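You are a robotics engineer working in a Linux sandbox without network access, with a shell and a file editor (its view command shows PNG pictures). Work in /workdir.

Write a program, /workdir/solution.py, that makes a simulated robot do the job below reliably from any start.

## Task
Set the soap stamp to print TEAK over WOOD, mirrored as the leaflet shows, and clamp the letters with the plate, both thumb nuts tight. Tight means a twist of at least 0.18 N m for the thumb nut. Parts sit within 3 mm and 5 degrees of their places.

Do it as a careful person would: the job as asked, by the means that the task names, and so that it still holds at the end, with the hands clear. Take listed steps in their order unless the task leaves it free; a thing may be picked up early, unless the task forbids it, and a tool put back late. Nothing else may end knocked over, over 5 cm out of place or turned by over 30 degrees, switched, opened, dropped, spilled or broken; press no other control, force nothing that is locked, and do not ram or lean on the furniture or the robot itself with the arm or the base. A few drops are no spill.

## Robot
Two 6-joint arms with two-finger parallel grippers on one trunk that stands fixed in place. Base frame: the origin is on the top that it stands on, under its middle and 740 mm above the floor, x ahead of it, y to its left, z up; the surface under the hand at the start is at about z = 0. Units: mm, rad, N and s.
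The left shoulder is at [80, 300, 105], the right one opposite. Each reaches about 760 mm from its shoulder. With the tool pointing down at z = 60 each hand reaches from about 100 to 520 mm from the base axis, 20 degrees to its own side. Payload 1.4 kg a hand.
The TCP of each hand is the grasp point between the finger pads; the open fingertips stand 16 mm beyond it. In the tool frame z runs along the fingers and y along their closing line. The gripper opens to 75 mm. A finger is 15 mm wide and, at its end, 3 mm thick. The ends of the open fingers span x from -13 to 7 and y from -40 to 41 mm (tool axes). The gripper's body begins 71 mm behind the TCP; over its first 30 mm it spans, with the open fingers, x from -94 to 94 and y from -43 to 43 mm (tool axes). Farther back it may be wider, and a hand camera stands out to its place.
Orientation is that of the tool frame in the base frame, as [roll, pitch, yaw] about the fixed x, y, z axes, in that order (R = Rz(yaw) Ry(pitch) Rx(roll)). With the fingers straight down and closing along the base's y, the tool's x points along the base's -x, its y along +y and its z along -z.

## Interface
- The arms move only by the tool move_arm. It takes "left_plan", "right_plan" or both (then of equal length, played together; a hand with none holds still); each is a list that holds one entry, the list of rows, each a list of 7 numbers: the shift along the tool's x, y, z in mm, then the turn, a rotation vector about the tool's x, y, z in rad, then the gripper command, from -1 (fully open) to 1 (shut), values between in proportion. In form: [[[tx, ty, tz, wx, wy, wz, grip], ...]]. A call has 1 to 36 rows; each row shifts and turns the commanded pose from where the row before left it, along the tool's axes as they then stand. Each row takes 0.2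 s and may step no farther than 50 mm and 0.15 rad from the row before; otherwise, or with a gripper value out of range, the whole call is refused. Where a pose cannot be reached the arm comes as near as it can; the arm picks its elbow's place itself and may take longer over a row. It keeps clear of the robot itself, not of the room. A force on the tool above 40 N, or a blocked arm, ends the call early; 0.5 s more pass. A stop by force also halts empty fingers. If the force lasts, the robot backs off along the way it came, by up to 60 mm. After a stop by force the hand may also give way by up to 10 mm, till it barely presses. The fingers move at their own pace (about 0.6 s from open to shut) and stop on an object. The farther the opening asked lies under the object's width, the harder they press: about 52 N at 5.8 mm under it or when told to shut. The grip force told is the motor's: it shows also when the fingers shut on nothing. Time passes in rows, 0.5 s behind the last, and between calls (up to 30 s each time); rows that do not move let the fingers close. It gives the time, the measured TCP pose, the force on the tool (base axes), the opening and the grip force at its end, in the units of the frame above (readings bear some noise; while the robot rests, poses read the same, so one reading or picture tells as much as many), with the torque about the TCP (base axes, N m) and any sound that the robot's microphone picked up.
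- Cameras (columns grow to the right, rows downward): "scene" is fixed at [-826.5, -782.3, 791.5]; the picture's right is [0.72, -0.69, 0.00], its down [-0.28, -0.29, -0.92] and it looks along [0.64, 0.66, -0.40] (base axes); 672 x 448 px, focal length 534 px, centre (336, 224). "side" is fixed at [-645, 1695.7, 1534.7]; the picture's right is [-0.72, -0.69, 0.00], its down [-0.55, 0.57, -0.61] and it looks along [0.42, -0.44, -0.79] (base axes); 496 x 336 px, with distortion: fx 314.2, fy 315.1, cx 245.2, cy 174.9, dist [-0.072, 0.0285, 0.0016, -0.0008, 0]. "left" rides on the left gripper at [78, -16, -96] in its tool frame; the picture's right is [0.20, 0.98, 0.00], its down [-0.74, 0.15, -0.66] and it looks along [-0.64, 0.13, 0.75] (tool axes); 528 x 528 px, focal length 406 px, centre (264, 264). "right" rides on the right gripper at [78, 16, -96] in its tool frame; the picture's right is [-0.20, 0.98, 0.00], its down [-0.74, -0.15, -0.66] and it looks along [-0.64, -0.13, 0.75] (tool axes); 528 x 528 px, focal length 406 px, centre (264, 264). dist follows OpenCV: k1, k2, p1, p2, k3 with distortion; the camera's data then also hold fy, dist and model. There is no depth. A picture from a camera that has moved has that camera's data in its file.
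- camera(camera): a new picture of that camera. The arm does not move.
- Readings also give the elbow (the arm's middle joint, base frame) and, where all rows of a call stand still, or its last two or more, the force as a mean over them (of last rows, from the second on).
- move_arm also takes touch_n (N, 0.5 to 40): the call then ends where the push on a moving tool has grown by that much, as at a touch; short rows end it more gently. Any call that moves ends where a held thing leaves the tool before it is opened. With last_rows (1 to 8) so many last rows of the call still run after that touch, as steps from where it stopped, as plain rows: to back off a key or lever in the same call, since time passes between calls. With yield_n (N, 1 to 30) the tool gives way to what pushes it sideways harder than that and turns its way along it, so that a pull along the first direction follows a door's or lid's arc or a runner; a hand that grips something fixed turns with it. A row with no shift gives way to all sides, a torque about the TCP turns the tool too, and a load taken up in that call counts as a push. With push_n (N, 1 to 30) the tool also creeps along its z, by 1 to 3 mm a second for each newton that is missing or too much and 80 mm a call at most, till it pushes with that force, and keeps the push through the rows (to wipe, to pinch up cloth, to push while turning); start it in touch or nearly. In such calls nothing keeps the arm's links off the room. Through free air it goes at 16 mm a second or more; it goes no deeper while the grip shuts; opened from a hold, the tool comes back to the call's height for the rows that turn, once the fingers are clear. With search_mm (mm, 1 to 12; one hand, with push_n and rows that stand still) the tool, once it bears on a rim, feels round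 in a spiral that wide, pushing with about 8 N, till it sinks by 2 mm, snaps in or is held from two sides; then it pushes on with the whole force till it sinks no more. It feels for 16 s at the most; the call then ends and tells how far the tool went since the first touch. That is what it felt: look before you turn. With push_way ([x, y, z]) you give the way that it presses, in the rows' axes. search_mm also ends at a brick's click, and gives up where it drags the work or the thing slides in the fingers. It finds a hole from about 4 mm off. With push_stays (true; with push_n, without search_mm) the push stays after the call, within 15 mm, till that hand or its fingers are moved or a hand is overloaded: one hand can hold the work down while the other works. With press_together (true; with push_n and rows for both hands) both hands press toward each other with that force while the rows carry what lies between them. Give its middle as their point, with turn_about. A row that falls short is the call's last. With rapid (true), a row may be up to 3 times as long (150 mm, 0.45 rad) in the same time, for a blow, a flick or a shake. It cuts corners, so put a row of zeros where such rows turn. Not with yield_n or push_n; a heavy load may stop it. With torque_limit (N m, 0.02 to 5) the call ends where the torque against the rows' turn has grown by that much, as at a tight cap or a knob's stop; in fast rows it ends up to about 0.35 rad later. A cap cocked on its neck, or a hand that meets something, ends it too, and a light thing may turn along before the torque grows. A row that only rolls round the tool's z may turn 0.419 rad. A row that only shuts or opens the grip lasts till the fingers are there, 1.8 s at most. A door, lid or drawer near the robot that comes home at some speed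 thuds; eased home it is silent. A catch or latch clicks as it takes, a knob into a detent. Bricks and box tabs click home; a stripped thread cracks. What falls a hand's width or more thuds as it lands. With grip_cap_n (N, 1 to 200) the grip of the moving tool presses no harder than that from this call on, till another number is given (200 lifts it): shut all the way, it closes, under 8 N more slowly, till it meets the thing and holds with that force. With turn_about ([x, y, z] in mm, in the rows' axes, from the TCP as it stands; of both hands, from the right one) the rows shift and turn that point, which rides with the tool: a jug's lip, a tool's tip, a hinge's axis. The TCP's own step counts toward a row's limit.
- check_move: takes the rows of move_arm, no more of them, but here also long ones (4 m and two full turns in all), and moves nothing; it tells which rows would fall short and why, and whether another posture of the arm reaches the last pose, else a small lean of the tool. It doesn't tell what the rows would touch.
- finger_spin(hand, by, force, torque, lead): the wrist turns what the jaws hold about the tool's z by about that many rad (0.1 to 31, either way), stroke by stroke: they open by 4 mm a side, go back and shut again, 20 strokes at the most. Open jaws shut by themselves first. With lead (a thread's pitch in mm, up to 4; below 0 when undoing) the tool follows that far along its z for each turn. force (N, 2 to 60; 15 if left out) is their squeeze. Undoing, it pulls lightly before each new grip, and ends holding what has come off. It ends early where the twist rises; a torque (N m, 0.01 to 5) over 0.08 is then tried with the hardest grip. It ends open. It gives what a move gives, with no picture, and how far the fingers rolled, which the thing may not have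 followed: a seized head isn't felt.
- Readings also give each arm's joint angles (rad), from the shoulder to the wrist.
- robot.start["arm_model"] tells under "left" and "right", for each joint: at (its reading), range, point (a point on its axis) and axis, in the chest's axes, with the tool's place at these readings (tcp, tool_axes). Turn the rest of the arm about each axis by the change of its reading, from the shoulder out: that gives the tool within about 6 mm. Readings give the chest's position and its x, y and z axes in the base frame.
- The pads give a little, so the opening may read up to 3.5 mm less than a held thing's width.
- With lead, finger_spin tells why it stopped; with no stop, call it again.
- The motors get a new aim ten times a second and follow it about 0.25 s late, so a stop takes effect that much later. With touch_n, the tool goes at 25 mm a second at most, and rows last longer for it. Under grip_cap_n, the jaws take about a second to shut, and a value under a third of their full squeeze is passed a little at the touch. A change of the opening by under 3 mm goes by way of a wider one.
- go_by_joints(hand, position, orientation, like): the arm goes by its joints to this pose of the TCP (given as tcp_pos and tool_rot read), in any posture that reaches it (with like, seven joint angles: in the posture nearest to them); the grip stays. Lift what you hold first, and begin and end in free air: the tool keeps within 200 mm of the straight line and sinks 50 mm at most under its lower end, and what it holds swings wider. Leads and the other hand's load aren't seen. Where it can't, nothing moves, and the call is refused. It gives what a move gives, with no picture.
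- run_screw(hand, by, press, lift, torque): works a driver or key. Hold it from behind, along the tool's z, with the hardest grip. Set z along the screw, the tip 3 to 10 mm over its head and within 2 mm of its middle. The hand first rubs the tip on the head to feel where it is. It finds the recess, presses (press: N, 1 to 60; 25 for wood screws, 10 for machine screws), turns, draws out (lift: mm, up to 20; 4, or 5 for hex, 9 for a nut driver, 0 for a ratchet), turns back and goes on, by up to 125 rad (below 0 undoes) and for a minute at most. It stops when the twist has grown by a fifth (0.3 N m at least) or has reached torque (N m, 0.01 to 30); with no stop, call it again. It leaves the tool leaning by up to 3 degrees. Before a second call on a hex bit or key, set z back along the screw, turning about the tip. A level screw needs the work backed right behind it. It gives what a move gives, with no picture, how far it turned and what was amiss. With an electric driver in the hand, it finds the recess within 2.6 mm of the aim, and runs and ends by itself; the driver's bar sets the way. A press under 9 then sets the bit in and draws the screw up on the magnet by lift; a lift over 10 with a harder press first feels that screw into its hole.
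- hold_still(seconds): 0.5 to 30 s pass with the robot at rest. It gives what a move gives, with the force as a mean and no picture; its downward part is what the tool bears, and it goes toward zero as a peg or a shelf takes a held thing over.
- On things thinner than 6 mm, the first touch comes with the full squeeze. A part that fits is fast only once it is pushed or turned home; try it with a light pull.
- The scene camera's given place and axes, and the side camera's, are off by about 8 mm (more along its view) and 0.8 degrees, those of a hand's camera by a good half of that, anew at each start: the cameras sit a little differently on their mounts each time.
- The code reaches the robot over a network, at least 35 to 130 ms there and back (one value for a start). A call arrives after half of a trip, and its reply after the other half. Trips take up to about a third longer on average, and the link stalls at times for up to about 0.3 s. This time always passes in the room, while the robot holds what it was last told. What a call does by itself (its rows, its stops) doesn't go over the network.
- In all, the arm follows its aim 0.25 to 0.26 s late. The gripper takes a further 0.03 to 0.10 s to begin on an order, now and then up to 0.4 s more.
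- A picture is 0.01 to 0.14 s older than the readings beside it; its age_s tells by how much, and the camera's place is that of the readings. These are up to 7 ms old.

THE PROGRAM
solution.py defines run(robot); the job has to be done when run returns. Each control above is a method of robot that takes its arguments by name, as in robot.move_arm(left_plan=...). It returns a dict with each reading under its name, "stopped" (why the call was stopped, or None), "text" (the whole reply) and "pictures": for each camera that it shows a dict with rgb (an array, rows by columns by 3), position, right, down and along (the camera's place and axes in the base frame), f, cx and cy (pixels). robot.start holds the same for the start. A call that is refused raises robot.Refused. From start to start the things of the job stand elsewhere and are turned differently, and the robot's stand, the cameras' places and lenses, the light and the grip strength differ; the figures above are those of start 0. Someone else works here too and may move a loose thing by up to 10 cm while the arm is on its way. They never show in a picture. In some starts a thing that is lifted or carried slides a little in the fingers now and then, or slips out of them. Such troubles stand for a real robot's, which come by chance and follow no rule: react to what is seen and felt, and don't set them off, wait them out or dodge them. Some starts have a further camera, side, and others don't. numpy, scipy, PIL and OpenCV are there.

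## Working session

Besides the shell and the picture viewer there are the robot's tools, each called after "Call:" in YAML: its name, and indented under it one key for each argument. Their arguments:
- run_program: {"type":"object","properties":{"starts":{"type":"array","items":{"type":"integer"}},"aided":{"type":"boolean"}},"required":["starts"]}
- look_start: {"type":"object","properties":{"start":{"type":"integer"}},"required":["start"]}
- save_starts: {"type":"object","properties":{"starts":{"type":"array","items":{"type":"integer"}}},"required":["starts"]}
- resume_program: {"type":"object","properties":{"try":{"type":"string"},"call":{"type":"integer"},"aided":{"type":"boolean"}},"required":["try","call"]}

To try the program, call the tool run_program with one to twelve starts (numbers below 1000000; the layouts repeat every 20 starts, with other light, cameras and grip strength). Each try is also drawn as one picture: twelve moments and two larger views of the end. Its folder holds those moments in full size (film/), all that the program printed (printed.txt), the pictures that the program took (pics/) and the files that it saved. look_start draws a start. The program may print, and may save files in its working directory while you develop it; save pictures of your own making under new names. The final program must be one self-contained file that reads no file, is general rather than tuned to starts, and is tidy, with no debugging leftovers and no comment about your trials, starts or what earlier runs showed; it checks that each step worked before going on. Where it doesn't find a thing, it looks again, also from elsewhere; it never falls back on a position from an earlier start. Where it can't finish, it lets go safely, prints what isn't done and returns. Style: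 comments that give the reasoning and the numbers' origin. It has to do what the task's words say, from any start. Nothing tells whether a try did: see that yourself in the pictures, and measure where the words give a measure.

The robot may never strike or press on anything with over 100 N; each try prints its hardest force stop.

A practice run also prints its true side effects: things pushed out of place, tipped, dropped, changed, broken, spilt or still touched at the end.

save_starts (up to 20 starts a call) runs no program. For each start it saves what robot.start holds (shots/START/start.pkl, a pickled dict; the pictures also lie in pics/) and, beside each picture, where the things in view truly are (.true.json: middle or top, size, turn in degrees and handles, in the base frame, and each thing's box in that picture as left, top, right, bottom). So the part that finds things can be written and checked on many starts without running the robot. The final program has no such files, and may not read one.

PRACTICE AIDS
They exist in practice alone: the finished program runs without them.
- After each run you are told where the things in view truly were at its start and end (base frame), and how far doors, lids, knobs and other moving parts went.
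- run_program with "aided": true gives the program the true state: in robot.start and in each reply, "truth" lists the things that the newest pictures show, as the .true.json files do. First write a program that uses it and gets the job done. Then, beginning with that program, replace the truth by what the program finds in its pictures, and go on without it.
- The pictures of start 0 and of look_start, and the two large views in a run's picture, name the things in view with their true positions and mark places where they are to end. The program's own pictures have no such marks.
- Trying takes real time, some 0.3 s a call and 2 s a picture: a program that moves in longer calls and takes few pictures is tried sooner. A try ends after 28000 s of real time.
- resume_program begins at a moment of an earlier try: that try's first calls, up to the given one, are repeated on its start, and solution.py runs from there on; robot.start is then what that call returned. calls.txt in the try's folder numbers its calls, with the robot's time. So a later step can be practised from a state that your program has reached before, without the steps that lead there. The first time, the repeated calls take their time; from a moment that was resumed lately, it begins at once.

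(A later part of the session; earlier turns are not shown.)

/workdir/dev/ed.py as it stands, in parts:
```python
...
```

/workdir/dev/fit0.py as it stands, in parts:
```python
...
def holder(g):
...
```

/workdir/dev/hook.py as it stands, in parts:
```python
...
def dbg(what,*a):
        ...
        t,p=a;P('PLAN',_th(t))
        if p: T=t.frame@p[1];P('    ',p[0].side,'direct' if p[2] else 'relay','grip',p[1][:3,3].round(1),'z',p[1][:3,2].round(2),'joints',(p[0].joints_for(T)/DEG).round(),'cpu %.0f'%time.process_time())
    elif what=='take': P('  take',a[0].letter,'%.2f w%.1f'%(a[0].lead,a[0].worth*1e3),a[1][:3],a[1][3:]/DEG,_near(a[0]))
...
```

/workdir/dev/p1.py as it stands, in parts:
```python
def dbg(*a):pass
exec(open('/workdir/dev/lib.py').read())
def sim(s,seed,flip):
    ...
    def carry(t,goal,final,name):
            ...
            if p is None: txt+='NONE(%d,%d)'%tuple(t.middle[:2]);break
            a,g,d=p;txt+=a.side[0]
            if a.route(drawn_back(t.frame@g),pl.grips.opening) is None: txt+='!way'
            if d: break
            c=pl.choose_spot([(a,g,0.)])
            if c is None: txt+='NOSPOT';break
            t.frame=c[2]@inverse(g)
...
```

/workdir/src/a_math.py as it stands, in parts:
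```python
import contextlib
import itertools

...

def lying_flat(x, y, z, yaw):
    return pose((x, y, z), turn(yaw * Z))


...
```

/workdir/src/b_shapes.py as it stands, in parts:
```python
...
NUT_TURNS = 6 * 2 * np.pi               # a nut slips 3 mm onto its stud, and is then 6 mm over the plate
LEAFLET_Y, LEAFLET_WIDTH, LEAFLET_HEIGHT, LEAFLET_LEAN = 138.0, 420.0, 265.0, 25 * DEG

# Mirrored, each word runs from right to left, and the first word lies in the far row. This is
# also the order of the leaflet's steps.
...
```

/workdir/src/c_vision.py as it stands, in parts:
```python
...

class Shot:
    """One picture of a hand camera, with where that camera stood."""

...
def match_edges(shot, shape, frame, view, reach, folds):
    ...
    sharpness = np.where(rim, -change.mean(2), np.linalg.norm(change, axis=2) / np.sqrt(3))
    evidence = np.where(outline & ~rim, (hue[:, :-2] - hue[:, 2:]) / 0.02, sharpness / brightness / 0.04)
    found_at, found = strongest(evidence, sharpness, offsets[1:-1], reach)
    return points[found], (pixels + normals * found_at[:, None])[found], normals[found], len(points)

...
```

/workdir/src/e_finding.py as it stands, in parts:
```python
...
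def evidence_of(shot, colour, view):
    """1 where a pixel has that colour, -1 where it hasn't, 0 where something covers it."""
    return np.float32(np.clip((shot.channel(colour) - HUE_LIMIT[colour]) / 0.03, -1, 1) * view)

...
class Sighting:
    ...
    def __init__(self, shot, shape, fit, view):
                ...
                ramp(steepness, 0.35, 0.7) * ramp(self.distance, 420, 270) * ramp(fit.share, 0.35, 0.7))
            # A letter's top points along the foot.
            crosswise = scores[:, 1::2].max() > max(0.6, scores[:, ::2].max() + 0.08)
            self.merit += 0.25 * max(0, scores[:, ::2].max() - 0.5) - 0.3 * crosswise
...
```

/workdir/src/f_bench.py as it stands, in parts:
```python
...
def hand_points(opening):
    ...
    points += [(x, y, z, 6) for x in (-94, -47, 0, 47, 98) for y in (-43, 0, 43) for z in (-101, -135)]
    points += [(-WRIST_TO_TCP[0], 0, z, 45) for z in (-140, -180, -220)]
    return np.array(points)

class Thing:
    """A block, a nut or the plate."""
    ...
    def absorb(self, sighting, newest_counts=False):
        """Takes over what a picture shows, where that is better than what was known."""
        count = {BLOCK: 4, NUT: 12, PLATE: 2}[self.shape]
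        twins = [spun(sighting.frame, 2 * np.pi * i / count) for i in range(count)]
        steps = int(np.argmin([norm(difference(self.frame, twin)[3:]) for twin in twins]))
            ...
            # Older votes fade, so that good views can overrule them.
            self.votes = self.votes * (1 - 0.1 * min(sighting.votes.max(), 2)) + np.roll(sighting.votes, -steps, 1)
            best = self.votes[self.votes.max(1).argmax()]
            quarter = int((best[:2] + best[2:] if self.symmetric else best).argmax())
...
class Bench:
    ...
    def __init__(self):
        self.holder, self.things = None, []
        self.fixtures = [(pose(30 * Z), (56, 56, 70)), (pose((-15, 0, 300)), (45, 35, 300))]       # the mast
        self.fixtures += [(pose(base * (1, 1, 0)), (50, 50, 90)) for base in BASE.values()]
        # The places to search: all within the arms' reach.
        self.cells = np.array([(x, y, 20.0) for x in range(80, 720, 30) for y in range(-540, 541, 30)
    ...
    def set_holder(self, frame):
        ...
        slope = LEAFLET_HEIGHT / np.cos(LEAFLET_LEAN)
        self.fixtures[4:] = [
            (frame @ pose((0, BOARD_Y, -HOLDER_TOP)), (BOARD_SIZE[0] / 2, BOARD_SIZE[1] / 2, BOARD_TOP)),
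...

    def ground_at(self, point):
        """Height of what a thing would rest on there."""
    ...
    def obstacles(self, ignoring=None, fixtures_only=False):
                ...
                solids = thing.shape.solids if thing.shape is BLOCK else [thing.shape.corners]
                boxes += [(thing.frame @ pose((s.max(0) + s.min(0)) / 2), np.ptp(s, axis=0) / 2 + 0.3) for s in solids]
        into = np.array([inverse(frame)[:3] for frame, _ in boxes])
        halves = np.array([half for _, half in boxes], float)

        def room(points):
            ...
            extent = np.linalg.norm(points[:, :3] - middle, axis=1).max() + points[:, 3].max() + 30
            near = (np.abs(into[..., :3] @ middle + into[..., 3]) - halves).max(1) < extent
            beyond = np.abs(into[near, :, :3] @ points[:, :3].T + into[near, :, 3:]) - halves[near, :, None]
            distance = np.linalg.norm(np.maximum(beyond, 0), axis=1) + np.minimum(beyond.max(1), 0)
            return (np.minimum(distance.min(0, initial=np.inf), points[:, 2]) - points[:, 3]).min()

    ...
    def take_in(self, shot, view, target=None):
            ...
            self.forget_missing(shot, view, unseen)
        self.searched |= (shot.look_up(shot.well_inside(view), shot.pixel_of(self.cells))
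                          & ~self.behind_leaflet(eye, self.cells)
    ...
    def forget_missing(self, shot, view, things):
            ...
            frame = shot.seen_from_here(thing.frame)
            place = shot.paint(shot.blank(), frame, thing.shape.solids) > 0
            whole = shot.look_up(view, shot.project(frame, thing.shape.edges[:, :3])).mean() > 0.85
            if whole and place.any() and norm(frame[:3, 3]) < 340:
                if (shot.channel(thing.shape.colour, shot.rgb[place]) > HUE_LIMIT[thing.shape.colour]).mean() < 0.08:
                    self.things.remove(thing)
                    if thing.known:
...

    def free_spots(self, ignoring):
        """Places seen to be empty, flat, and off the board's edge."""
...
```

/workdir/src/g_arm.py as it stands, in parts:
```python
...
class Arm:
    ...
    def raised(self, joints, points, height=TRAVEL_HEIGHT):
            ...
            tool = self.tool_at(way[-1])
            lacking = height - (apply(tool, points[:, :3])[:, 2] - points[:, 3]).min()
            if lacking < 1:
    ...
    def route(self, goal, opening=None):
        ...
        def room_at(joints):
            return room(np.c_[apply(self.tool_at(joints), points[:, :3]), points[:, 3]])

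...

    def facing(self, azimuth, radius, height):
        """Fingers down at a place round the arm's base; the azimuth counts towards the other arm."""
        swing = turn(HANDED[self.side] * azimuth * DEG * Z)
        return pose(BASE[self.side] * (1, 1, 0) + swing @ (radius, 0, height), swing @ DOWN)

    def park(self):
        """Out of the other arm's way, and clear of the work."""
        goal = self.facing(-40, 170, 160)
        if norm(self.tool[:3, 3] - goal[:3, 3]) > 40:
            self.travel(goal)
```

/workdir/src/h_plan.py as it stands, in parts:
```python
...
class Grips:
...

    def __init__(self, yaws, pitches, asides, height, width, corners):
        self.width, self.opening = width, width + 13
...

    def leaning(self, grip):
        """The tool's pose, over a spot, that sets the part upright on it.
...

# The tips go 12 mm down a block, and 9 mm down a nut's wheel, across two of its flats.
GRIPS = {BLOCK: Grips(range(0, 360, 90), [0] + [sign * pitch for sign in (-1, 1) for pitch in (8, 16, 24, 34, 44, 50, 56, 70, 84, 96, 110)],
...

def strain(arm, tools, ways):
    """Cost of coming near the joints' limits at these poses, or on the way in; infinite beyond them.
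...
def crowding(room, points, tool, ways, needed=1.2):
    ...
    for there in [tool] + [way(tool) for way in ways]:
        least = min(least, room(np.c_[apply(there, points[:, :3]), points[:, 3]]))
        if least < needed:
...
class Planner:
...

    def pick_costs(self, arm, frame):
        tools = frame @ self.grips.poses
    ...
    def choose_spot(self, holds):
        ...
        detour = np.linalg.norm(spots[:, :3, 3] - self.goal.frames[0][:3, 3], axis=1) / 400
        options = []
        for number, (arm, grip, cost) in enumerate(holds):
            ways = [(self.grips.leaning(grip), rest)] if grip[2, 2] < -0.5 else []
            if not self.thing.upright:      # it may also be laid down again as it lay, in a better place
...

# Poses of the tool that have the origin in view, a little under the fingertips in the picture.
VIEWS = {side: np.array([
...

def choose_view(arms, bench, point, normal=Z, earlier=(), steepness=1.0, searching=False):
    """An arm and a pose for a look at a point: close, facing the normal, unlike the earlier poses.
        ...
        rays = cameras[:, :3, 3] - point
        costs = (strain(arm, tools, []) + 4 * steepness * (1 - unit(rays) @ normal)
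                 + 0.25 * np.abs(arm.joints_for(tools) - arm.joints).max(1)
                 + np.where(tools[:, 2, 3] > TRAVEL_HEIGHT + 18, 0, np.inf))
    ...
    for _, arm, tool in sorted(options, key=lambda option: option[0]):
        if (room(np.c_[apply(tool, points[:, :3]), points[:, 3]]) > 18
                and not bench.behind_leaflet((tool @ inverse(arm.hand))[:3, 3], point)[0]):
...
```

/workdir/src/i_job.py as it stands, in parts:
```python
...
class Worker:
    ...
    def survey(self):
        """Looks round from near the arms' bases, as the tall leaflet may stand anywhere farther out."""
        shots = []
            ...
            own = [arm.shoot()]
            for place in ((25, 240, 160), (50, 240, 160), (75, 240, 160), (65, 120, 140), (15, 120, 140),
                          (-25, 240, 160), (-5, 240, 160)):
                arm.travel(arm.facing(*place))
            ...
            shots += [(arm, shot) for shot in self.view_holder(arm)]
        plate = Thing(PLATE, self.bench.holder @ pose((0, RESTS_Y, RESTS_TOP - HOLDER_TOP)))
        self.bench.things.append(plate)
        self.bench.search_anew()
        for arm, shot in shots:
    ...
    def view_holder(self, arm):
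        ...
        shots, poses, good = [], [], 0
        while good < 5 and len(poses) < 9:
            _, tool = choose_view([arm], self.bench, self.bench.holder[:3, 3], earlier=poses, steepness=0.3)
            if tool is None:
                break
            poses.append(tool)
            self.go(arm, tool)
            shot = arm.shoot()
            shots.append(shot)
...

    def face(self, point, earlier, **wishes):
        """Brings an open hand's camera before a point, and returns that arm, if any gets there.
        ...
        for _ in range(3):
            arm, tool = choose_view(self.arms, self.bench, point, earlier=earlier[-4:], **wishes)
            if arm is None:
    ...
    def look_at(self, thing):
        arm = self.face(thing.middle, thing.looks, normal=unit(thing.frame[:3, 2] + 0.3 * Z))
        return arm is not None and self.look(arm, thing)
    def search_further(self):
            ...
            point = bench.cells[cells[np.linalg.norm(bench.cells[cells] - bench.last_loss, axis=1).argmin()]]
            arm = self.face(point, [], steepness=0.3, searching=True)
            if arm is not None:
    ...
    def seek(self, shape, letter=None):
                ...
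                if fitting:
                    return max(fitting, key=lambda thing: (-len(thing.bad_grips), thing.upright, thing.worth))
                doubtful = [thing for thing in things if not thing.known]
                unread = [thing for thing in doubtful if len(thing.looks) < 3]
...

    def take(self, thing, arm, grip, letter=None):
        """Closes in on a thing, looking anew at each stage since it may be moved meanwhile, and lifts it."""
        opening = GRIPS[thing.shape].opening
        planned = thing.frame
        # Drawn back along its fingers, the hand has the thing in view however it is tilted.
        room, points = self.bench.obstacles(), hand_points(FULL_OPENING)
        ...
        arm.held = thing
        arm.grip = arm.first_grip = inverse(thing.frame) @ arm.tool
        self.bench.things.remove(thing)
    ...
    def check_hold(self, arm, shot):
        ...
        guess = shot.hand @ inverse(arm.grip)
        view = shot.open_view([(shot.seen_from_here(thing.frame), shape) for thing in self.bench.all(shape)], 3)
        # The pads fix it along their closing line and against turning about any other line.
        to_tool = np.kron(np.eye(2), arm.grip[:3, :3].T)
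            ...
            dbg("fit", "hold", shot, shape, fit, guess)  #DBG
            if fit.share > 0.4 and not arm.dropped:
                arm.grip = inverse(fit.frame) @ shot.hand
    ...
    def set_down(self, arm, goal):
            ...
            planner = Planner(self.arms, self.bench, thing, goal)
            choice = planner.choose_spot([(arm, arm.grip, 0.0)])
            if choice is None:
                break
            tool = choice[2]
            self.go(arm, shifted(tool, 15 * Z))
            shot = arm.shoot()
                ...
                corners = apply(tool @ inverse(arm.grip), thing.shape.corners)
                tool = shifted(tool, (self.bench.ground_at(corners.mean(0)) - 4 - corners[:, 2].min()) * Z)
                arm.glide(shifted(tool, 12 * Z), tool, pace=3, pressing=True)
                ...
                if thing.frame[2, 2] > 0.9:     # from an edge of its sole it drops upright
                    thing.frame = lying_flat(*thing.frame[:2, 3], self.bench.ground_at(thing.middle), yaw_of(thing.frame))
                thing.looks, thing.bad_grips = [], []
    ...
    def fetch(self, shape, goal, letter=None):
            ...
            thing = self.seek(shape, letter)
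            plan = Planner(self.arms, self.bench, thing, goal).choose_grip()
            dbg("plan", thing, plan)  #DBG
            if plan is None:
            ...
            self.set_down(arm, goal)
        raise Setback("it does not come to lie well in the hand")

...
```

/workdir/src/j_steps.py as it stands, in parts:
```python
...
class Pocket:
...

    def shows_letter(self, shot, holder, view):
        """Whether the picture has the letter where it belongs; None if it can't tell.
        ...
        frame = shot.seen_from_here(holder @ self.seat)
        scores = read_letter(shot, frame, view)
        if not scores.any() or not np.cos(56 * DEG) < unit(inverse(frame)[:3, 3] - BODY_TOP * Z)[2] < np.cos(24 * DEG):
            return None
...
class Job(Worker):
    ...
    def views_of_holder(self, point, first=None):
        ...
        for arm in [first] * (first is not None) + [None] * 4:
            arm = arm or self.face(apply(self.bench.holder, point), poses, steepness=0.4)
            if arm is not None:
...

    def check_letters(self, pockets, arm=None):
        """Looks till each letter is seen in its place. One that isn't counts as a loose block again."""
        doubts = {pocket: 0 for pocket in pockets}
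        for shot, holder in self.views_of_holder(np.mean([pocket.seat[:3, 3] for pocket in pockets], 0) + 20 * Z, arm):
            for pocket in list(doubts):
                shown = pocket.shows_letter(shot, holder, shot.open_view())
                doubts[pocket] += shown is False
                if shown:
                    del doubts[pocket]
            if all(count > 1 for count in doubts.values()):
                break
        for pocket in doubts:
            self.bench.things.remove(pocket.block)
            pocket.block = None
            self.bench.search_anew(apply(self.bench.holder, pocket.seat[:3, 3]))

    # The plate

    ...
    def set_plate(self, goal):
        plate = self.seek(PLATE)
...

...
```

View /workdir/pics/m.png

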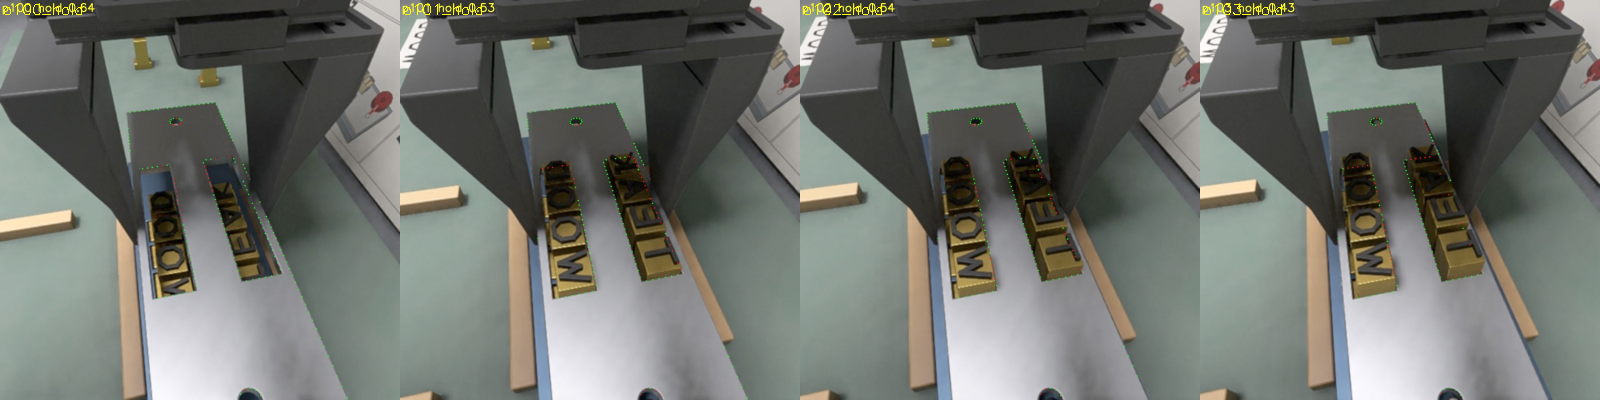

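```bash
cd /workdir; cp -r src /tmp/src_017; cat > /tmp/e1.py <<'E'
import sys;sys.path.insert(0,'/workdir/dev')
from ed import *
A,B,C,D,E,F,G,H,I,J=[f'/workdir/src/{n}.py' for n in 'a_math b_shapes c_vision d_kin e_finding f_bench g_arm h_plan i_job j_steps'.split()]
sub(A,"import contextlib\n","import collections\nimport contextlib\n")
sub(A,"def lying_flat(",'''def turn_about(point, vector):
    return pose(point, turn(vector)) @ pose(-point)


def lying_flat(''')
sub(B,"LEAFLET_Y, LEAFLET_WIDTH, LEAFLET_HEIGHT, LEAFLET_LEAN = 138.0, 420.0, 265.0, 25 * DEG\n",
"LEAFLET_Y, LEAFLET_WIDTH, LEAFLET_HEIGHT, LEAFLET_LEAN = 138.0, 420.0, 265.0, 25 * DEG\nWALL_Y = 335.0\n")
# glare
sub(C,'''class Shot:
    """One picture''','''def glare(colours):
    """1 where the lamp's reflection has washed out the hue, as it may on a whole face."""
    return ramp(colours.mean(-1), 200, 225)


class Shot:
    """One picture''')
sub(C,'''    evidence = np.where(outline & ~rim, (hue[:, :-2] - hue[:, 2:]) / 0.02, sharpness / brightness / 0.04)
''','''    leaves_part = np.maximum((hue[:, :-2] - hue[:, 2:]) / 0.02, -glare(colours[:, :-2]) * change.mean(2) / 8)
    evidence = np.where(outline & ~rim, leaves_part, sharpness / brightness / 0.04)
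''')
sub(E,'''    """1 where a pixel has that colour, -1 where it hasn't, 0 where something covers it."""
    return np.float32(np.clip((shot.channel(colour) - HUE_LIMIT[colour]) / 0.03, -1, 1) * view)''',
'''    """1 where a pixel has that colour, -1 where it hasn't, 0 where it is covered or washed out."""
    return np.float32(np.clip((shot.channel(colour) - HUE_LIMIT[colour]) / 0.03, glare(shot.rgb) - 1, 1) * view)''')
sub(E,'''            # A letter's top points along the foot.
''','''            # A letter's top points along the foot, which is plain to see on a lying block.
            self.votes[:, 1::2] *= self.frame[2, 2] > 0.9
''')
sub(F,"points += [(-WRIST_TO_TCP[0], 0, z, 45) for z in (-140, -180, -220)]","points += [(*-WRIST_TO_TCP, 85)]        # the wrist, whose motor stands out")
sub(F,'''        count = {BLOCK: 4, NUT: 12, PLATE: 2}[self.shape]
''','''        count = {BLOCK: 4 if sighting.frame[2, 2] > 0.9 else 2, NUT: 12, PLATE: 2}[self.shape]
''')
sub(F,'''            self.votes = self.votes * (1 - 0.1 * min(sighting.votes.max(), 2)) + np.roll(sighting.votes, -steps, 1)
''','''            self.votes *= 1 - 0.1 * min(sighting.votes.max(), 2)
            self.votes += np.roll(sighting.votes, -steps * 4 // count, 1)
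''')
between(F,"        self.fixtures = [(pose(30 * Z)","        # The places to search",'''        # Boxes, as frame and half sizes, and how far they are padded. The robot refuses to bring a
        # hand within 70 mm of the axis of an arm's base.
        self.fixtures = [(pose(), (56, 56, 100), 0), (pose(-75 * X), (45, 35, 600), 0)]      # the mast
        self.fixtures += [(pose(base * (1, 1, 0)), (0, 0, 100), 76) for base in BASE.values()]
''')
between(F,"        self.fixtures[4:] = [","    def ground_at",'''        boxes = [((0, BOARD_Y, -HOLDER_TOP), (BOARD_SIZE[0] / 2, BOARD_SIZE[1] / 2, BOARD_TOP)),
                 (-height * Z, (length / 2, depth / 2, height)),
                 (-height * Z, (length / 2 + 12, 22, 7)), (-height * Z, (52, depth / 2 + 12, 7)),      # its stops
                 ((0, LEAFLET_Y + 125, 0), (LEAFLET_WIDTH / 2 + 6, 75, 110)),       # the leaflet's stand
                 ((0, WALL_Y + 100, 0), (2000, 100, 2000))]
        for side in (-1, 1):
            boxes += [(side * STUD_X * X, (3, 3, STUD_TOP)), ((side * RESTS_X, RESTS_Y, -HOLDER_TOP), (6, 46, RESTS_TOP))]
        self.fixtures[4:] = [(frame @ pose(middle), half, 0) for middle, half in boxes]
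        self.fixtures += [(self.leaflet @ pose((0, 35, slope / 2)), (LEAFLET_WIDTH / 2, 35, slope / 2), 6)]

    @property
    def on_rests(self):
        return self.holder @ pose((0, RESTS_Y, RESTS_TOP - HOLDER_TOP))

''')
sub(F,"np.ptp(s, axis=0) / 2 + 0.3) for s in solids]","np.ptp(s, axis=0) / 2, 0.3) for s in solids]")
sub(F,'''        into = np.array([inverse(frame)[:3] for frame, _ in boxes])
        halves = np.array([half for _, half in boxes], float)
''','''        frames, halves, paddings = (np.array(column, float) for column in zip(*boxes))
        into = np.linalg.inv(frames)[:, :3]
''')
sub(F,"- halves).max(1) < extent\n","- halves).max(1) - paddings < extent\n")
sub(F,"+ np.minimum(beyond.max(1), 0)\n","+ np.minimum(beyond.max(1), 0) - paddings[near, None]\n")
sub(F,"shot.look_up(shot.well_inside(view), shot.pixel_of(self.cells))","shot.look_up(shot.well_inside(view & (glare(shot.rgb) < 1)), shot.pixel_of(self.cells))")
sub(F,'''                if (shot.channel(thing.shape.colour, shot.rgb[place]) > HUE_LIMIT[thing.shape.colour]).mean() < 0.08:
''','''                if (evidence_of(shot, thing.shape.colour, view)[place] > -0.1).mean() < 0.1:
''')
sub(F,"place = shot.paint(shot.blank(), frame, thing.shape.solids) > 0","place = view & (shot.paint(shot.blank(), frame, thing.shape.solids) > 0)")
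between(F,"    def free_spots",None,'''    def free_spots(self, thing):
        """Frames in which a thing can be set down: flat and empty, on the board or close beside it."""
        if thing.shape is PLATE:
            return np.array([self.on_rests, spun(self.on_rests, np.pi)])
        room = self.obstacles(thing)
        spots = [np.r_[cell[:2], self.ground_at(cell)] for cell in self.cells[self.cells[:, 0] < 480]
                 if abs(self.inside_board(cell)) > 24 and self.inside_board(cell) > -90]
        ring = np.c_[np.vstack([(0, 0), polygon(0, 0, 16, 6), polygon(0, 0, 32, 14)]), np.full(21, 6), np.zeros(21)]
        return np.array([lying_flat(*spot, yaw * DEG) for spot in spots
                         if spot[2] <= BOARD_TOP and room(ring + np.r_[spot, 0]) > 2.5 for yaw in range(0, 360, 15)])
''')
between(G,"    def facing(",None,'''    def facing(self, azimuth, radius, height):
        """Fingers down, by the readings, at a place round the arm's base. The azimuth counts inwards."""
        swing = turn(HANDED[self.side] * azimuth * DEG * Z)
        reading = pose(BASE[self.side] * (1, 1, 0) + swing @ (radius, 0, height), swing @ DOWN)
        return self.tool_at(backward(self.side, reading))

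    def park(self):
        """Out of the other arm's way, and clear of the work and of the wall."""
        room, points = self.bench.obstacles(), hand_points(FULL_OPENING)
        goal = max((self.facing(azimuth, 170, 160) for azimuth in (-40, -20, 0)),
                   key=lambda tool: min(10, room(placed(tool, points))))
        if norm(self.tool[:3, 3] - goal[:3, 3]) > 40:
            self.travel(goal)
''')
sub(F,"class Thing:",'''def placed(tool, points):
    return np.c_[apply(tool, points[:, :3]), points[:, 3]]


def clearance(points):
    """Room between such points and the table."""
    return (points[:, 2] - points[:, 3]).min()


class Thing:''')
sub(G,"lacking = height - (apply(tool, points[:, :3])[:, 2] - points[:, 3]).min()","lacking = height - clearance(placed(tool, points))")
sub(G,"return room(np.c_[apply(self.tool_at(joints), points[:, :3]), points[:, 3]])","return room(placed(self.tool_at(joints), points))")
sub(H,"room(np.c_[apply(there, points[:, :3]), points[:, 3]])","room(placed(there, points))")
between(H,"    def __init__(self, yaws, pitches","    def leaning",'''    def __init__(self, shape, width, yaws, pitches, places):
        """The places are those of the pads' middle, as (aside, height); the first is the best."""
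        self.corners, self.width, self.opening = shape.corners, width, width + 13
        pitches = sorted({sign * pitch for sign in (-1, 1) for pitch in pitches})
        choices = list(itertools.product(yaws, pitches, places))
        self.places_each = len(places)
        self.dislike = np.array([abs(pitch) / 40 + np.abs(np.subtract(place, places[0])) @ (0.1, 0.2)
                                 for _, pitch, place in choices])
        self.poses = np.array([lying_flat(0, 0, height, yaw * DEG) @ pose(aside * X, turn(pitch * DEG * Y) @ DOWN)
                               @ pose(-PAD) for yaw, pitch, (aside, height) in choices])
        # Where there is no room otherwise, the fingers come less wide, or askew: a light part turns
        # into line as they close.
        skews = sorted(itertools.product((0, -15, 15), (0, -15, 15), (0, -22, 22)), key=norm)[1:]
        self.approaches = [(pose(), self.opening), (pose(), width + 7)]
        self.approaches += [(turn_about(places[0][1] * Z, np.array(skew) * DEG), width + 16) for skew in skews]

''')
between(H,"# The tips go 12 mm","def strain(",'''# The tips go 12 mm down a block, 9 mm down a nut's wheel, across two of its flats, and 2.5 mm past
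# the plate's underside, unless it lies on the board.
GRIPS = {BLOCK: Grips(BLOCK, BODY, range(0, 360, 90), (0, 8, 16, 24, 34, 44, 50, 56, 70, 84, 96, 110),
                      [(aside, 25) for aside in (0, -3, 3, -5.5, 5.5)] + [(aside, 17) for aside in (0, -4, 4)]),
         NUT: Grips(NUT, NUT_WIDTH, range(15, 360, 30), (0, 8, 16, 28, 40, 52), [(1.5, 12)]),
         PLATE: Grips(PLATE, PLATE_SIZE[1], (0, 180), (0, 8, 16), [(0, 2.5), (-8, 2.5), (8, 2.5), (0, 6.5)])}

# How a thing is to be taken; direct tells whether that grip can bring it to its goal.
Plan = collections.namedtuple("Plan", "arm grip skew opening direct")


''')
between(H,"    def pick_costs","# Poses of the tool that have the origin",'''    def pick_costs(self, arm, frame, opening):
        tools, points = frame @ self.grips.poses, hand_points(opening)
        costs = strain(arm, tools, [drawn_back]) + 0.5 * (1 + tools[:, 2, 2]) + np.where(tools[:, 2, 2] < -0.5, 0, np.inf)
        for i in np.flatnonzero(np.isfinite(costs)):
            costs[i] += crowding(self.room, points, tools[i], [drawn_back])
        for side, bad in self.thing.bad_grips:
            alike = np.einsum("nij,ij->n", tools[:, :3, :3], bad[:3, :3]) > 2.9
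            costs += 2.5 * alike * (side == arm.side and norm(bad[:3, 3] - frame[:3, 3]) < 50)
        return costs

    def choose_grip(self):
        """A plan, or None where no hand can take the thing."""
        for skew, opening in self.grips.approaches:
            picks = {arm: self.pick_costs(arm, self.thing.frame @ skew, opening) for arm in self.arms}
            arm = min(self.arms, key=lambda one: (picks[one] + self.finals[one]).min())
            totals = picks[arm] + self.finals[arm]
            if totals.min() > self.CHANGE:
                holds = [hold for one in self.arms for hold in self.holds(one, picks[one] + self.grips.dislike, 30)]
                cost, hold, _ = self.choose_spot(holds)
                if cost + self.CHANGE < totals.min():
                    return Plan(*hold[:2], skew, opening, False)
            if np.isfinite(totals.min()):
                return Plan(arm, self.grips.poses[totals.argmin()], skew, opening, True)
        return None

    def holds(self, arm, costs, count):
        """So many holds of least cost, as (arm, grip, cost), each with another turn of the tool."""
        best = costs.reshape(-1, self.grips.places_each).argmin(1) + np.arange(0, len(costs), self.grips.places_each)
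        return [(arm, self.grips.poses[i], costs[i]) for i in sorted(best, key=costs.item)[:count] if costs[i] < np.inf]

    @staticmethod
    def onward(frames, holds):
        """For a thing at each of these frames, the cost of the best of these holds and the tool's pose in it."""
        if not holds:
            return np.full(len(frames), np.inf), frames
        costs = np.array([strain(arm, frames @ grip, [drawn_back]) + cost for arm, grip, cost in holds])
        return costs.min(0), frames @ np.array([grip for _, grip, _ in holds])[costs.argmin(0)]

    def choose_spot(self, holds):
        """The least cost of setting the thing down from one of these holds, that hold, and the tool's pose."""
        best = np.inf, None, None
        if not holds:
            return best
        spots = self.bench.free_spots(self.thing)
        costs, next_tools = self.onward(spots, [hold for arm in self.arms for hold in self.holds(arm, self.finals[arm], 6)])
        # Where the goal can't be reached from a spot, a spot near one from which it can is the next best.
        good = np.unique(spots[np.isfinite(costs), :3, 3], axis=0)
        remote = np.linalg.norm(spots[:, None, :3, 3] - good, axis=-1).min(1, initial=900) / 50
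        endings = [(self.grips.leaning(hold[1]), hold, np.minimum(costs, 3 * self.CHANGE + remote), costs, next_tools)
                   for hold in holds if hold[1][2, 2] < -0.5]
        if not self.thing.upright:
            # It may also be laid down again as it lay, turned so that a slanting grip can stand it up.
            lying = pose(rotation=self.thing.frame[:3, :3])
            lying[2, 3] = -(self.grips.corners @ lying[2, :3]).min()
            slanting = [0 if grip[2, 2] < -0.5 and clearance(placed(lying @ grip, self.points)) > 2.5 else np.inf
                        for grip in self.grips.poses] + self.grips.dislike
            costs, next_tools = self.onward(spots @ lying, [hold for arm in self.arms for hold in self.holds(arm, slanting, 4)])
            endings += [(lying @ hold[1], hold, costs + 5 * self.CHANGE + remote, costs, next_tools) for hold in holds]
        detour = np.linalg.norm(spots[:, :3, 3] - self.goal.frames[0][:3, 3], axis=1) / 400
        ways = [drawn_back, moved_by(15 * Z)]
        totals = np.array([cost + strain(arm, spots @ over_spot, ways) + rest + detour
                           for over_spot, (arm, _, cost), rest, _, _ in endings])
        # Crowding is slow to work out and only adds to the cost, so the cheapest are tried first.
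        for flat in np.argsort(totals, axis=None)[:4000]:
            if totals.flat[flat] >= best[0]:
                break
            (over_spot, hold, _, costs, next_tools), i = endings[flat // len(spots)], flat % len(spots)
            total = totals.flat[flat] + crowding(self.room, self.points, spots[i] @ over_spot, ways)
            if total + costs[i] < np.inf:
                total += crowding(self.room, self.points, next_tools[i], [drawn_back])
            if total < best[0]:
                best = total, hold, spots[i] @ over_spot
        return best


''')
between(H,"def choose_view(","    options = []\n    for arm in arms:\n        tools = pose(point)",'''def choose_view(arms, bench, point, earlier, slants, normal=Z, searching=False):
    """An arm and a pose for a look at a point: close, unlike the earlier poses, and within a range
    of degrees from the normal. Seen from straight above, a flat face may mirror the lamp.

    In a search it is rather the pose that shows most of what has not been searched.
    """
''')
sub(H,'''        costs = (strain(arm, tools, []) + 4 * steepness * (1 - unit(rays) @ normal)
''','''        slant = np.degrees(np.arccos(np.clip(unit(rays) @ normal, -1, 1)))
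        costs = (strain(arm, tools, []) + np.abs(slant - np.clip(slant, *slants)) / 8
''')
sub(H,"room(np.c_[apply(tool, points[:, :3]), points[:, 3]]) > 18","room(placed(tool, points)) > 15")
# job
sub(I,'''            for place in ((25, 240, 160), (50, 240, 160), (75, 240, 160), (65, 120, 140), (15, 120, 140),
                          (-25, 240, 160), (-5, 240, 160)):''','''            for place in ((25, 240, 160), (50, 240, 160), (75, 240, 160), (65, 130, 140), (35, 130, 140), (5, 130, 140)):''')
sub(I,'as the tall leaflet may stand anywhere farther out."""','as the leaflet and the wall may stand anywhere farther out."""')
sub(I,'''        plate = Thing(PLATE, self.bench.holder @ pose((0, RESTS_Y, RESTS_TOP - HOLDER_TOP)))
        self.bench.things.append(plate)
''','''        self.bench.things.append(Thing(PLATE, self.bench.on_rests))
''')
sub(I,'''            _, tool = choose_view([arm], self.bench, self.bench.holder[:3, 3], earlier=poses, steepness=0.3)
            if tool is None:
                break
            poses.append(tool)
            self.go(arm, tool)
''','''            if self.face(self.bench.holder[:3, 3], poses, (15, 45), arms=[arm]) is None:
                continue
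''')
sub(I,"while good < 5 and len(poses) < 9:","while good < 5 and len(poses) < 12:")
sub(I,"def face(self, point, earlier, **wishes):","def face(self, point, earlier, slants, arms=None, **wishes):")
sub(I,"choose_view(self.arms, self.bench, point, earlier=earlier[-4:], **wishes)","choose_view(arms or self.arms, self.bench, point, earlier[-5:], slants, **wishes)")
sub(I,"self.face(thing.middle, thing.looks, normal=","self.face(thing.middle, thing.looks, (20, 32), normal=")
sub(I,"self.face(point, [], steepness=0.3, searching=True)","self.face(point, [], (20, 45), searching=True)")
sub(I,'''                    return max(fitting, key=lambda thing: (-len(thing.bad_grips), thing.upright, thing.worth))
''','''                    # One that has fallen on the holder is in the way there.
                    return max(fitting, key=lambda thing: (self.bench.ground_at(thing.middle) > BOARD_TOP,
                                                           -len(thing.bad_grips), thing.upright, thing.worth))
''')
sub(I,'''    def take(self, thing, arm, grip, letter=None):''','''    def plan_for(self, thing, goal):
        plan = Planner(self.arms, self.bench, thing, goal).choose_grip()
        dbg("plan", thing, plan)  #DBG
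        if plan is None:
            self.look_at(thing)
            raise Setback("no hand can take it")
        return plan

    def take(self, thing, plan, letter=None):''')
sub(I,'''        opening = GRIPS[thing.shape].opening
        planned = thing.frame
''','''        arm, grip, opening = plan.arm, plan.skew @ plan.grip, plan.opening
        planned = thing.frame
''')
sub(I,"arm.grip = arm.first_grip = inverse(thing.frame) @ arm.tool","arm.grip = arm.first_grip = inverse(thing.frame @ plan.skew) @ arm.tool")
sub(I,"for thing in self.bench.all(shape)], 3)\n","for thing in self.bench.all(shape)], 3)\n")
sub(I,'''        view = shot.open_view([(shot.seen_from_here(thing.frame), shape) for thing in self.bench.all(shape)], 3)
''','''        # Its like would be taken for a part of it, and the letters stand out of the plate's windows.
        view = shot.open_view([(shot.seen_from_here(thing.frame), thing.shape)
                               for thing in self.bench.things if thing.shape in (shape, BLOCK)])
''')
sub(I,"            if fit.share > 0.4 and not arm.dropped:","            if (fit.share > 0.4 or fit.matched > 50) and not arm.dropped:")
sub(I,'''            choice = planner.choose_spot([(arm, arm.grip, 0.0)])
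            if choice is None:
                break
            tool = choice[2]
            self.go''','''            tool = planner.choose_spot([(arm, arm.grip, 0.0)])[2]
            if tool is None:
                break
            ground = apply(tool @ inverse(arm.grip), thing.shape.corners)[:, 2].min()
            self.go''')
sub(I,"(self.bench.ground_at(corners.mean(0)) - 4 - corners[:, 2].min()) * Z)","(ground - 4 - corners[:, 2].min()) * Z)")
sub(I,"lying_flat(*thing.frame[:2, 3], self.bench.ground_at(thing.middle), yaw_of(thing.frame))","lying_flat(*thing.frame[:2, 3], ground, yaw_of(thing.frame))")
between(I,"            plan = Planner(self.arms, self.bench, thing, goal).choose_grip()\n            dbg","        raise Setback(\"it does not come to lie",'''            plan = self.plan_for(thing, goal)
            self.take(thing, plan, letter)
            if plan.direct and thing.known:
                return plan.arm
            self.set_down(plan.arm, goal)
''')
sub(J,"self.face(apply(self.bench.holder, point), poses, steepness=0.4)","self.face(apply(self.bench.holder, point), poses, (32, 46))")
between(J,"    def check_letters","    # The plate",'''    def check_letters(self, pockets, arm=None):
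        """Looks till each letter is seen in its place. One that twice plainly isn't counts as loose again."""
        seen = set()
        for pocket in pockets:
            views, misses = self.views_of_holder(apply(pocket.seat, BODY_TOP * Z), arm), 0
            while pocket not in seen and (view := next(views, None)):
                verdicts = {other: other.shows_letter(*view) for other in pockets if other not in seen}
                seen.update(filter(verdicts.get, verdicts))
                misses += verdicts[pocket] is False
            if pocket not in seen and misses > 1:
                self.bench.things.remove(pocket.block)
                pocket.block = None
                self.bench.search_anew(apply(self.bench.holder, pocket.seat[:3, 3]))

''')
sub(J,"def shows_letter(self, shot, holder, view):","def shows_letter(self, shot, holder):")
sub(J,"scores = read_letter(shot, frame, view)\n        if not","scores = read_letter(shot, frame, shot.open_view())\n        if not")
between(J,"        plan = Planner(self.arms, self.bench, plate, goal)","        # The plate will hide",'''        plan = self.plan_for(plate, goal)
        arm, grip = plan.arm, plan.grip
''')
sub(J,"self.take(plate, arm, grip)","self.take(plate, plan)")
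sub(J,"return pose(axis - sink * Z, turn(-sense * spin * Z)) @ pose(-axis) @ start","return shifted(turn_about(axis, -sense * spin * Z) @ start, -sink * Z)")
E
python3 /tmp/e1.py && python3 - <<'E'
import sys;sys.path.insert(0,'/workdir/dev')
from ed import *
sub('/workdir/dev/hook.py',"T=t.frame@p[1];P('    ',p[0].side,'direct' if p[2] else 'relay',","T=t.frame@p.skew@p[1];P('    ',p[0].side,'direct' if p.direct else 'relay',p.opening,(turn_vector(p.skew)/DEG).round(),")
sub('/workdir/dev/p1.py',"a,g,d=p;txt+=a.side[0]","a,g,d=p.arm,p.grip,p.direct;txt+=a.side[0]+('*' if p.opening!=pl.grips.opening else '')")
sub('/workdir/dev/p1.py',"drawn_back(t.frame@g),pl.grips.opening","drawn_back(t.frame@p.skew@g),p.opening")
sub('/workdir/dev/p1.py',"if c is None:","if c[2] is None:")
E
export OMP_NUM_THREADS=1; (python3 dev/p1.py 1 > /tmp/a1 2>&1 & python3 dev/p1.py 2 > /tmp/a2 2>&1; wait); cat /tmp/a1; echo; grep -E "NONE|NOSPOT|LOOP|way|Error|~|\*" /tmp/a2
```

```text
0 T:r E~:rrl A:rl K:l W:r O:r O:l D? P:r n:l n:r 4s
1 T:rl E:l A:l K:l W:l O:r*l O:l D:rl P:l n:l n:r 3s
2 T:r E~:lrl A:r K:ll W:l O:r O:r D:r P:r n:l n:r 4s
3 T:r E:l A:r K:l W:l O:r O~:rrl D:r P:r n:rl n:r 7s
4 T:rl E:l A:rl K:l W:l O:l O:r D:r P:l n:l n:l 3s
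5 T:r E:ll A:rl K:l W:l O:r O:r D:r P:r n:l n:r 3s
6 T:r E:l A:l K:l W:r O:r O:l D:r P:r n:l n:r 2s
7 T:r E:l A:r K:r W:l O:r O:l D:rl P:l n:l n:r 3s
8 T:l E:ll A:rl K:r W:NONE(654,206) O:r O:l D:r P:r n:l n~:rr 4s
9 T? E:l A:rl K:ll W:l O:lr O? D:r P:r n:l n:r 3s
10 T:r E? A:r K:l W:r O:rr O:lr D:r P:r n:r 2s
11 T:rl E:l A:rl K:l W? O:r O:ll D:l P:l n:l n:l 3s
12 T:rl E:l A:l K? W:l O:l O:l D:l P:l n:l n:l 2s
13 T:r E:ll A:r K:l W:l O:r O:l D:r P:r n:l n:r 2s
14 T:r E:r A:r K:ll W:l O~:rrr O:l D:rr P:r n:l n:r 6s
15 T:r E:ll A:r K:l W:ll O:r O:l D:r P:r n:l n~:lr 3s
16 T:r E:r A:r K:l W~:lr O:r O:l D:r P:r n:l n:r 3s
17 T:rl E? A:l K:l W:l O:r O:l D:rl P:l n:l n:r 3s
18 T~:rrl E:l A:l K:l W:l O:r O:l D:r P:l n:l n:r 4s
19 T:r E:ll A:l K:l W~:lll O:r O:l D:l P:l n:l n:r 4s

0 T:r E~:rrl A:rl K:l W:r O:r O:l D? P:r n:l n:r 5s
1 T:rl E:l A:l K:l W:l O:r*l O:l D:rl P:l n:l n:r 4s
2 T:r E~:ll A:r K:ll W:l O:r O:r D:r P:r n:l n:r 3s
3 T:r E:l A:r K:l W:l O:r O~:rrl D:r P:r n:r n:r 5s
8 T:l E:ll A:rl K:r W:NONE(654,206) O:r O:l D:r P:r n:l n~:rr 4s
14 T:r E:r A:r K:ll W:l O~:rrr O:l D:rr P:r n:l n:r 6s
15 T:r E:ll A:r K:l W:ll O:r O:l D:r P:r n:l n~:rr 3s
16 T:r E:l A:r K:l W~:rrr O:r O:l D:r P:r n:l n:r 4s
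18 T~:rrl E:l A:l K:l W:l O:r O:l D:r P:l n:l n:r 3s
19 T:r E:ll A:l K:l W~:l*rl O:r O:l D:l P:l n:l n:r 4s
```

```bash
cd /workdir; cat > dev/p3.py <<'E'
def dbg(*a):pass
exec(open('/workdir/dev/lib.py').read())
j=true_job(8,108);b=j.bench;t=[t for t in b.loose(BLOCK) if t.letter=='W'][0];a=j.arms[1];G=GRIPS[BLOCK];room=b.obstacles(t);res=[]
for sk in itertools.product((0,-15,15,-25,25),(0,-15,15,-25,25),(0,-22,22,-32,32)):
    S=turn_about(25*Z,np.array(sk)*DEG);tools=t.frame@S@G.poses;st=strain(a,tools,[drawn_back]);pts=hand_points(31)
    for i in np.flatnonzero(np.isfinite(st)):
        r=min(room(placed(T,pts)) for T in (tools[i],drawn_back(tools[i])))
        p=placed(tools[i],pts);k=np.argmin([room(q[None]) for q in p]) if r>-6 else 0
        res.append((r,sk,G.poses[i][:3,3].round(),G.poses[i][:3,2].round(2),a.margin(tools[i]).round(2),pts[k].round(),tools[i][:3,2].round(2)))
res.sort(key=lambda r:-r[0]);seen=set()
for r in res:
    if r[1] not in seen and len(seen)<14: seen.add(r[1]);print(*r)
E
python3 dev/p3.py; python3 dev/w3.py 017_start28 654,206,17 >/dev/null; python3 dev/ov.py 017_start28 58 59 60 61 62 63 w=400 cols=3 g=0.7
```

```text
3.9562647790562266 (25, 25, -32) [ 0. 15. 31.] [-0.   -0.77 -0.64] 0.14 [  6. -17.  16.   0.] [ 0.44 -0.51 -0.74]
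3.7832731334470964 (15, 15, -32) [ 0. 14. 32.] [-0.   -0.69 -0.72] 0.27 [ -7. -17.  16.   0.] [ 0.48 -0.38 -0.79]
3.7601985951250754 (15, 25, -32) [ 0. 14. 32.] [-0.   -0.69 -0.72] 0.4 [  6. -17.  16.   0.] [ 0.49 -0.5  -0.71]
3.731420540576039 (25, 15, -32) [ 0. 15. 30.] [-0.   -0.83 -0.56] 0.43 [  6. -17.  16.   0.] [ 0.52 -0.39 -0.76]
3.2141075085348803 (-15, 25, -32) [ 0. 10. 35.] [-0.   -0.28 -0.96] 0.43 [ -7. -17.  16.   0.] [ 0.5  -0.44 -0.75]
2.796608938070648 (-25, 25, -32) [ 0.  9. 36.] [-0.   -0.14 -0.99] 0.51 [-94. -43. -71.   4.] [ 0.53 -0.41 -0.74]
2.2099981388300094 (0, 25, -32) [ 0.  7. 33.] [-0.   -0.56 -0.83] 0.56 [ 94.  43. -71.   4.] [ 0.55 -0.47 -0.69]
2.2052019826137155 (25, 25, -22) [ 0. 15. 31.] [-0.   -0.77 -0.64] 0.31 [  6. -17.  16.   0.] [ 0.49 -0.41 -0.77]
2.063928377188546 (-25, 0, -22) [14. -0. 32.] [-0.69  0.   -0.72] 0.19 [-94.  43. -71.   4.] [ 0.26 -0.66 -0.71]
2.061095884645198 (0, 25, -22) [ 0. 11. 34.] [-0.   -0.41 -0.91] 0.1 [  6. -17.  16.   0.] [ 0.45 -0.4  -0.8 ]
1.9974370693858248 (-25, 25, -22) [-0. -2. 36.] [-0.   -0.14 -0.99] 0.48 [  6. -17.  16.   0.] [ 0.57 -0.35 -0.74]
1.9653720134842843 (15, 25, -22) [ 0. 14. 32.] [-0.   -0.69 -0.72] 0.52 [  6. -17.  16.   0.] [ 0.54 -0.4  -0.74]
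1.8444794696964095 (-15, 25, -22) [ 0. 10. 35.] [-0.   -0.28 -0.96] 0.53 [  6. -17.  16.   0.] [ 0.55 -0.37 -0.75]
0.2785883422861275 (0, 15, -32) [ 0. 13. 33.] [-0.   -0.56 -0.83] 0.53 [-94. -43. -71.   4.] [ 0.55 -0.34 -0.76]
```

View /workdir/pics/m.png

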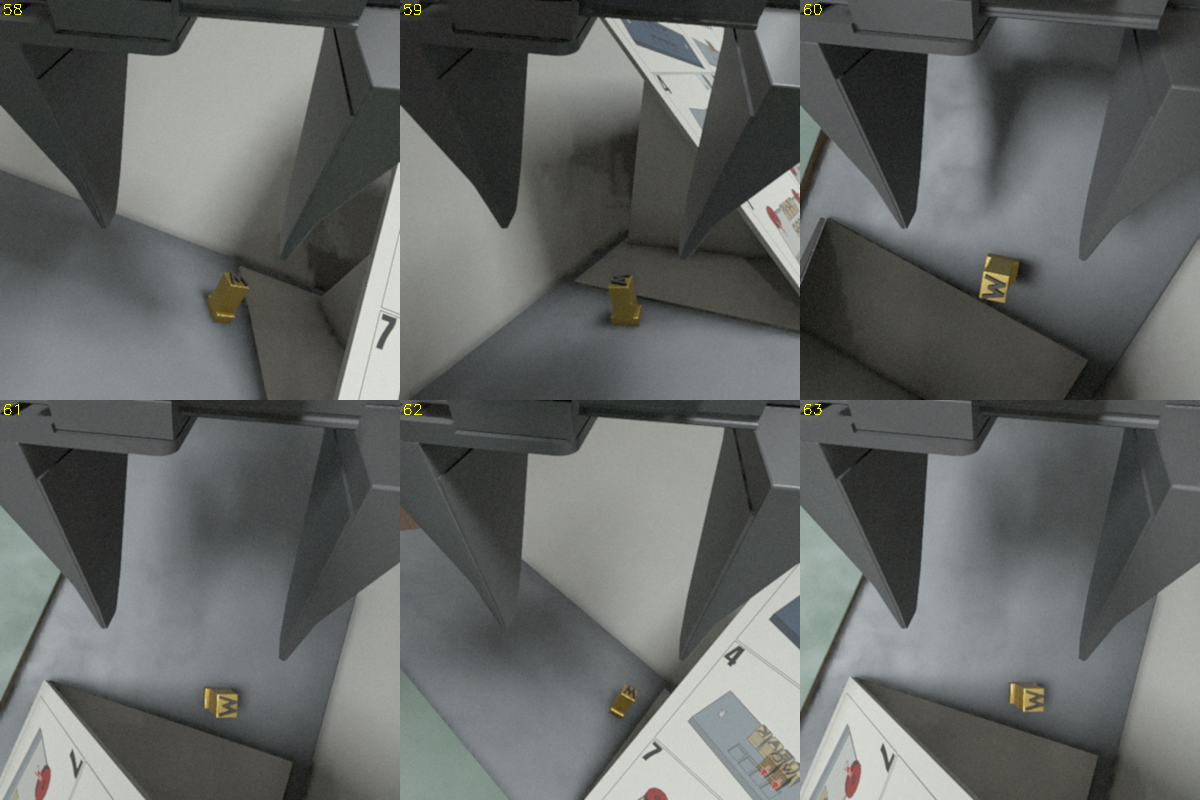

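```bash
cd /workdir; python3 - <<'E'
def dbg(*a):pass
exec(open('/workdir/dev/lib.py').read())
M=load_run('017_start28')
def ray(p,x,y):
    s=load_shot(M[p-1]);H=inverse(M[p-1]['holder']);u=527-np.array([x,y])*528/400
    a=apply(H,s.camera[:3,3]);b=apply(H,s.point_at(u,0.));return a,b
def tri(r1,r2):
    (a,b),(c,d)=r1,r2;t=np.linalg.lstsq(np.c_[b-a,c-d],c-a,rcond=None)[0];return (a+(b-a)*t[0]+24.2*Z).round(),(c+(d-c)*t[1]+24.2*Z).round()
print('base far corner',ray(59,175,280)[1],ray(58,238,265)[1],ray(60,287,361)[1],tri(ray(59,175,280),ray(60,287,361)))
print('base near corner',ray(60,27,218)[1],ray(61,48,281)[1])
print('prop foot',ray(59,228,241)[1],ray(58,318,293)[1],ray(59,360,255)[1])
s=load_shot(M[58]);H=M[58]['holder'];im=big(s,2)
for a,b in(((-210,138,0),(-210,262,265)),((-210,138,0),(-210,331,0)),((-126,320,0),(-126,250,235)),((-126,320,0),(-126,190,0))):
    u=s.pixel_of(apply(H,np.linspace(a,b,30)-24.2*Z))
    for p in u: cv2.circle(im,tuple(np.clip(p*2,-9999,9999).astype(int)),3,(0,255,0),-1)
cv2.imwrite('pics/m.png',cv2.resize(np.uint8(255*(im[::-1,::-1]/255)**.6),(700,700)))
E
```

```text
base far corner [-200.42  337.69  -24.2 ] [-206.53  339.72  -24.2 ] [-205.65  334.89  -24.2 ] (array([-206.,  332.,    4.]), array([-208.,  333.,    4.]))
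base near corner [-206.33  139.6   -24.2 ] [-205.73  140.61  -24.2 ]
prop foot [-109.1   331.27  -24.2 ] [-112.79  344.06  -24.2 ] [-111.54  191.77  -24.2 ]
```

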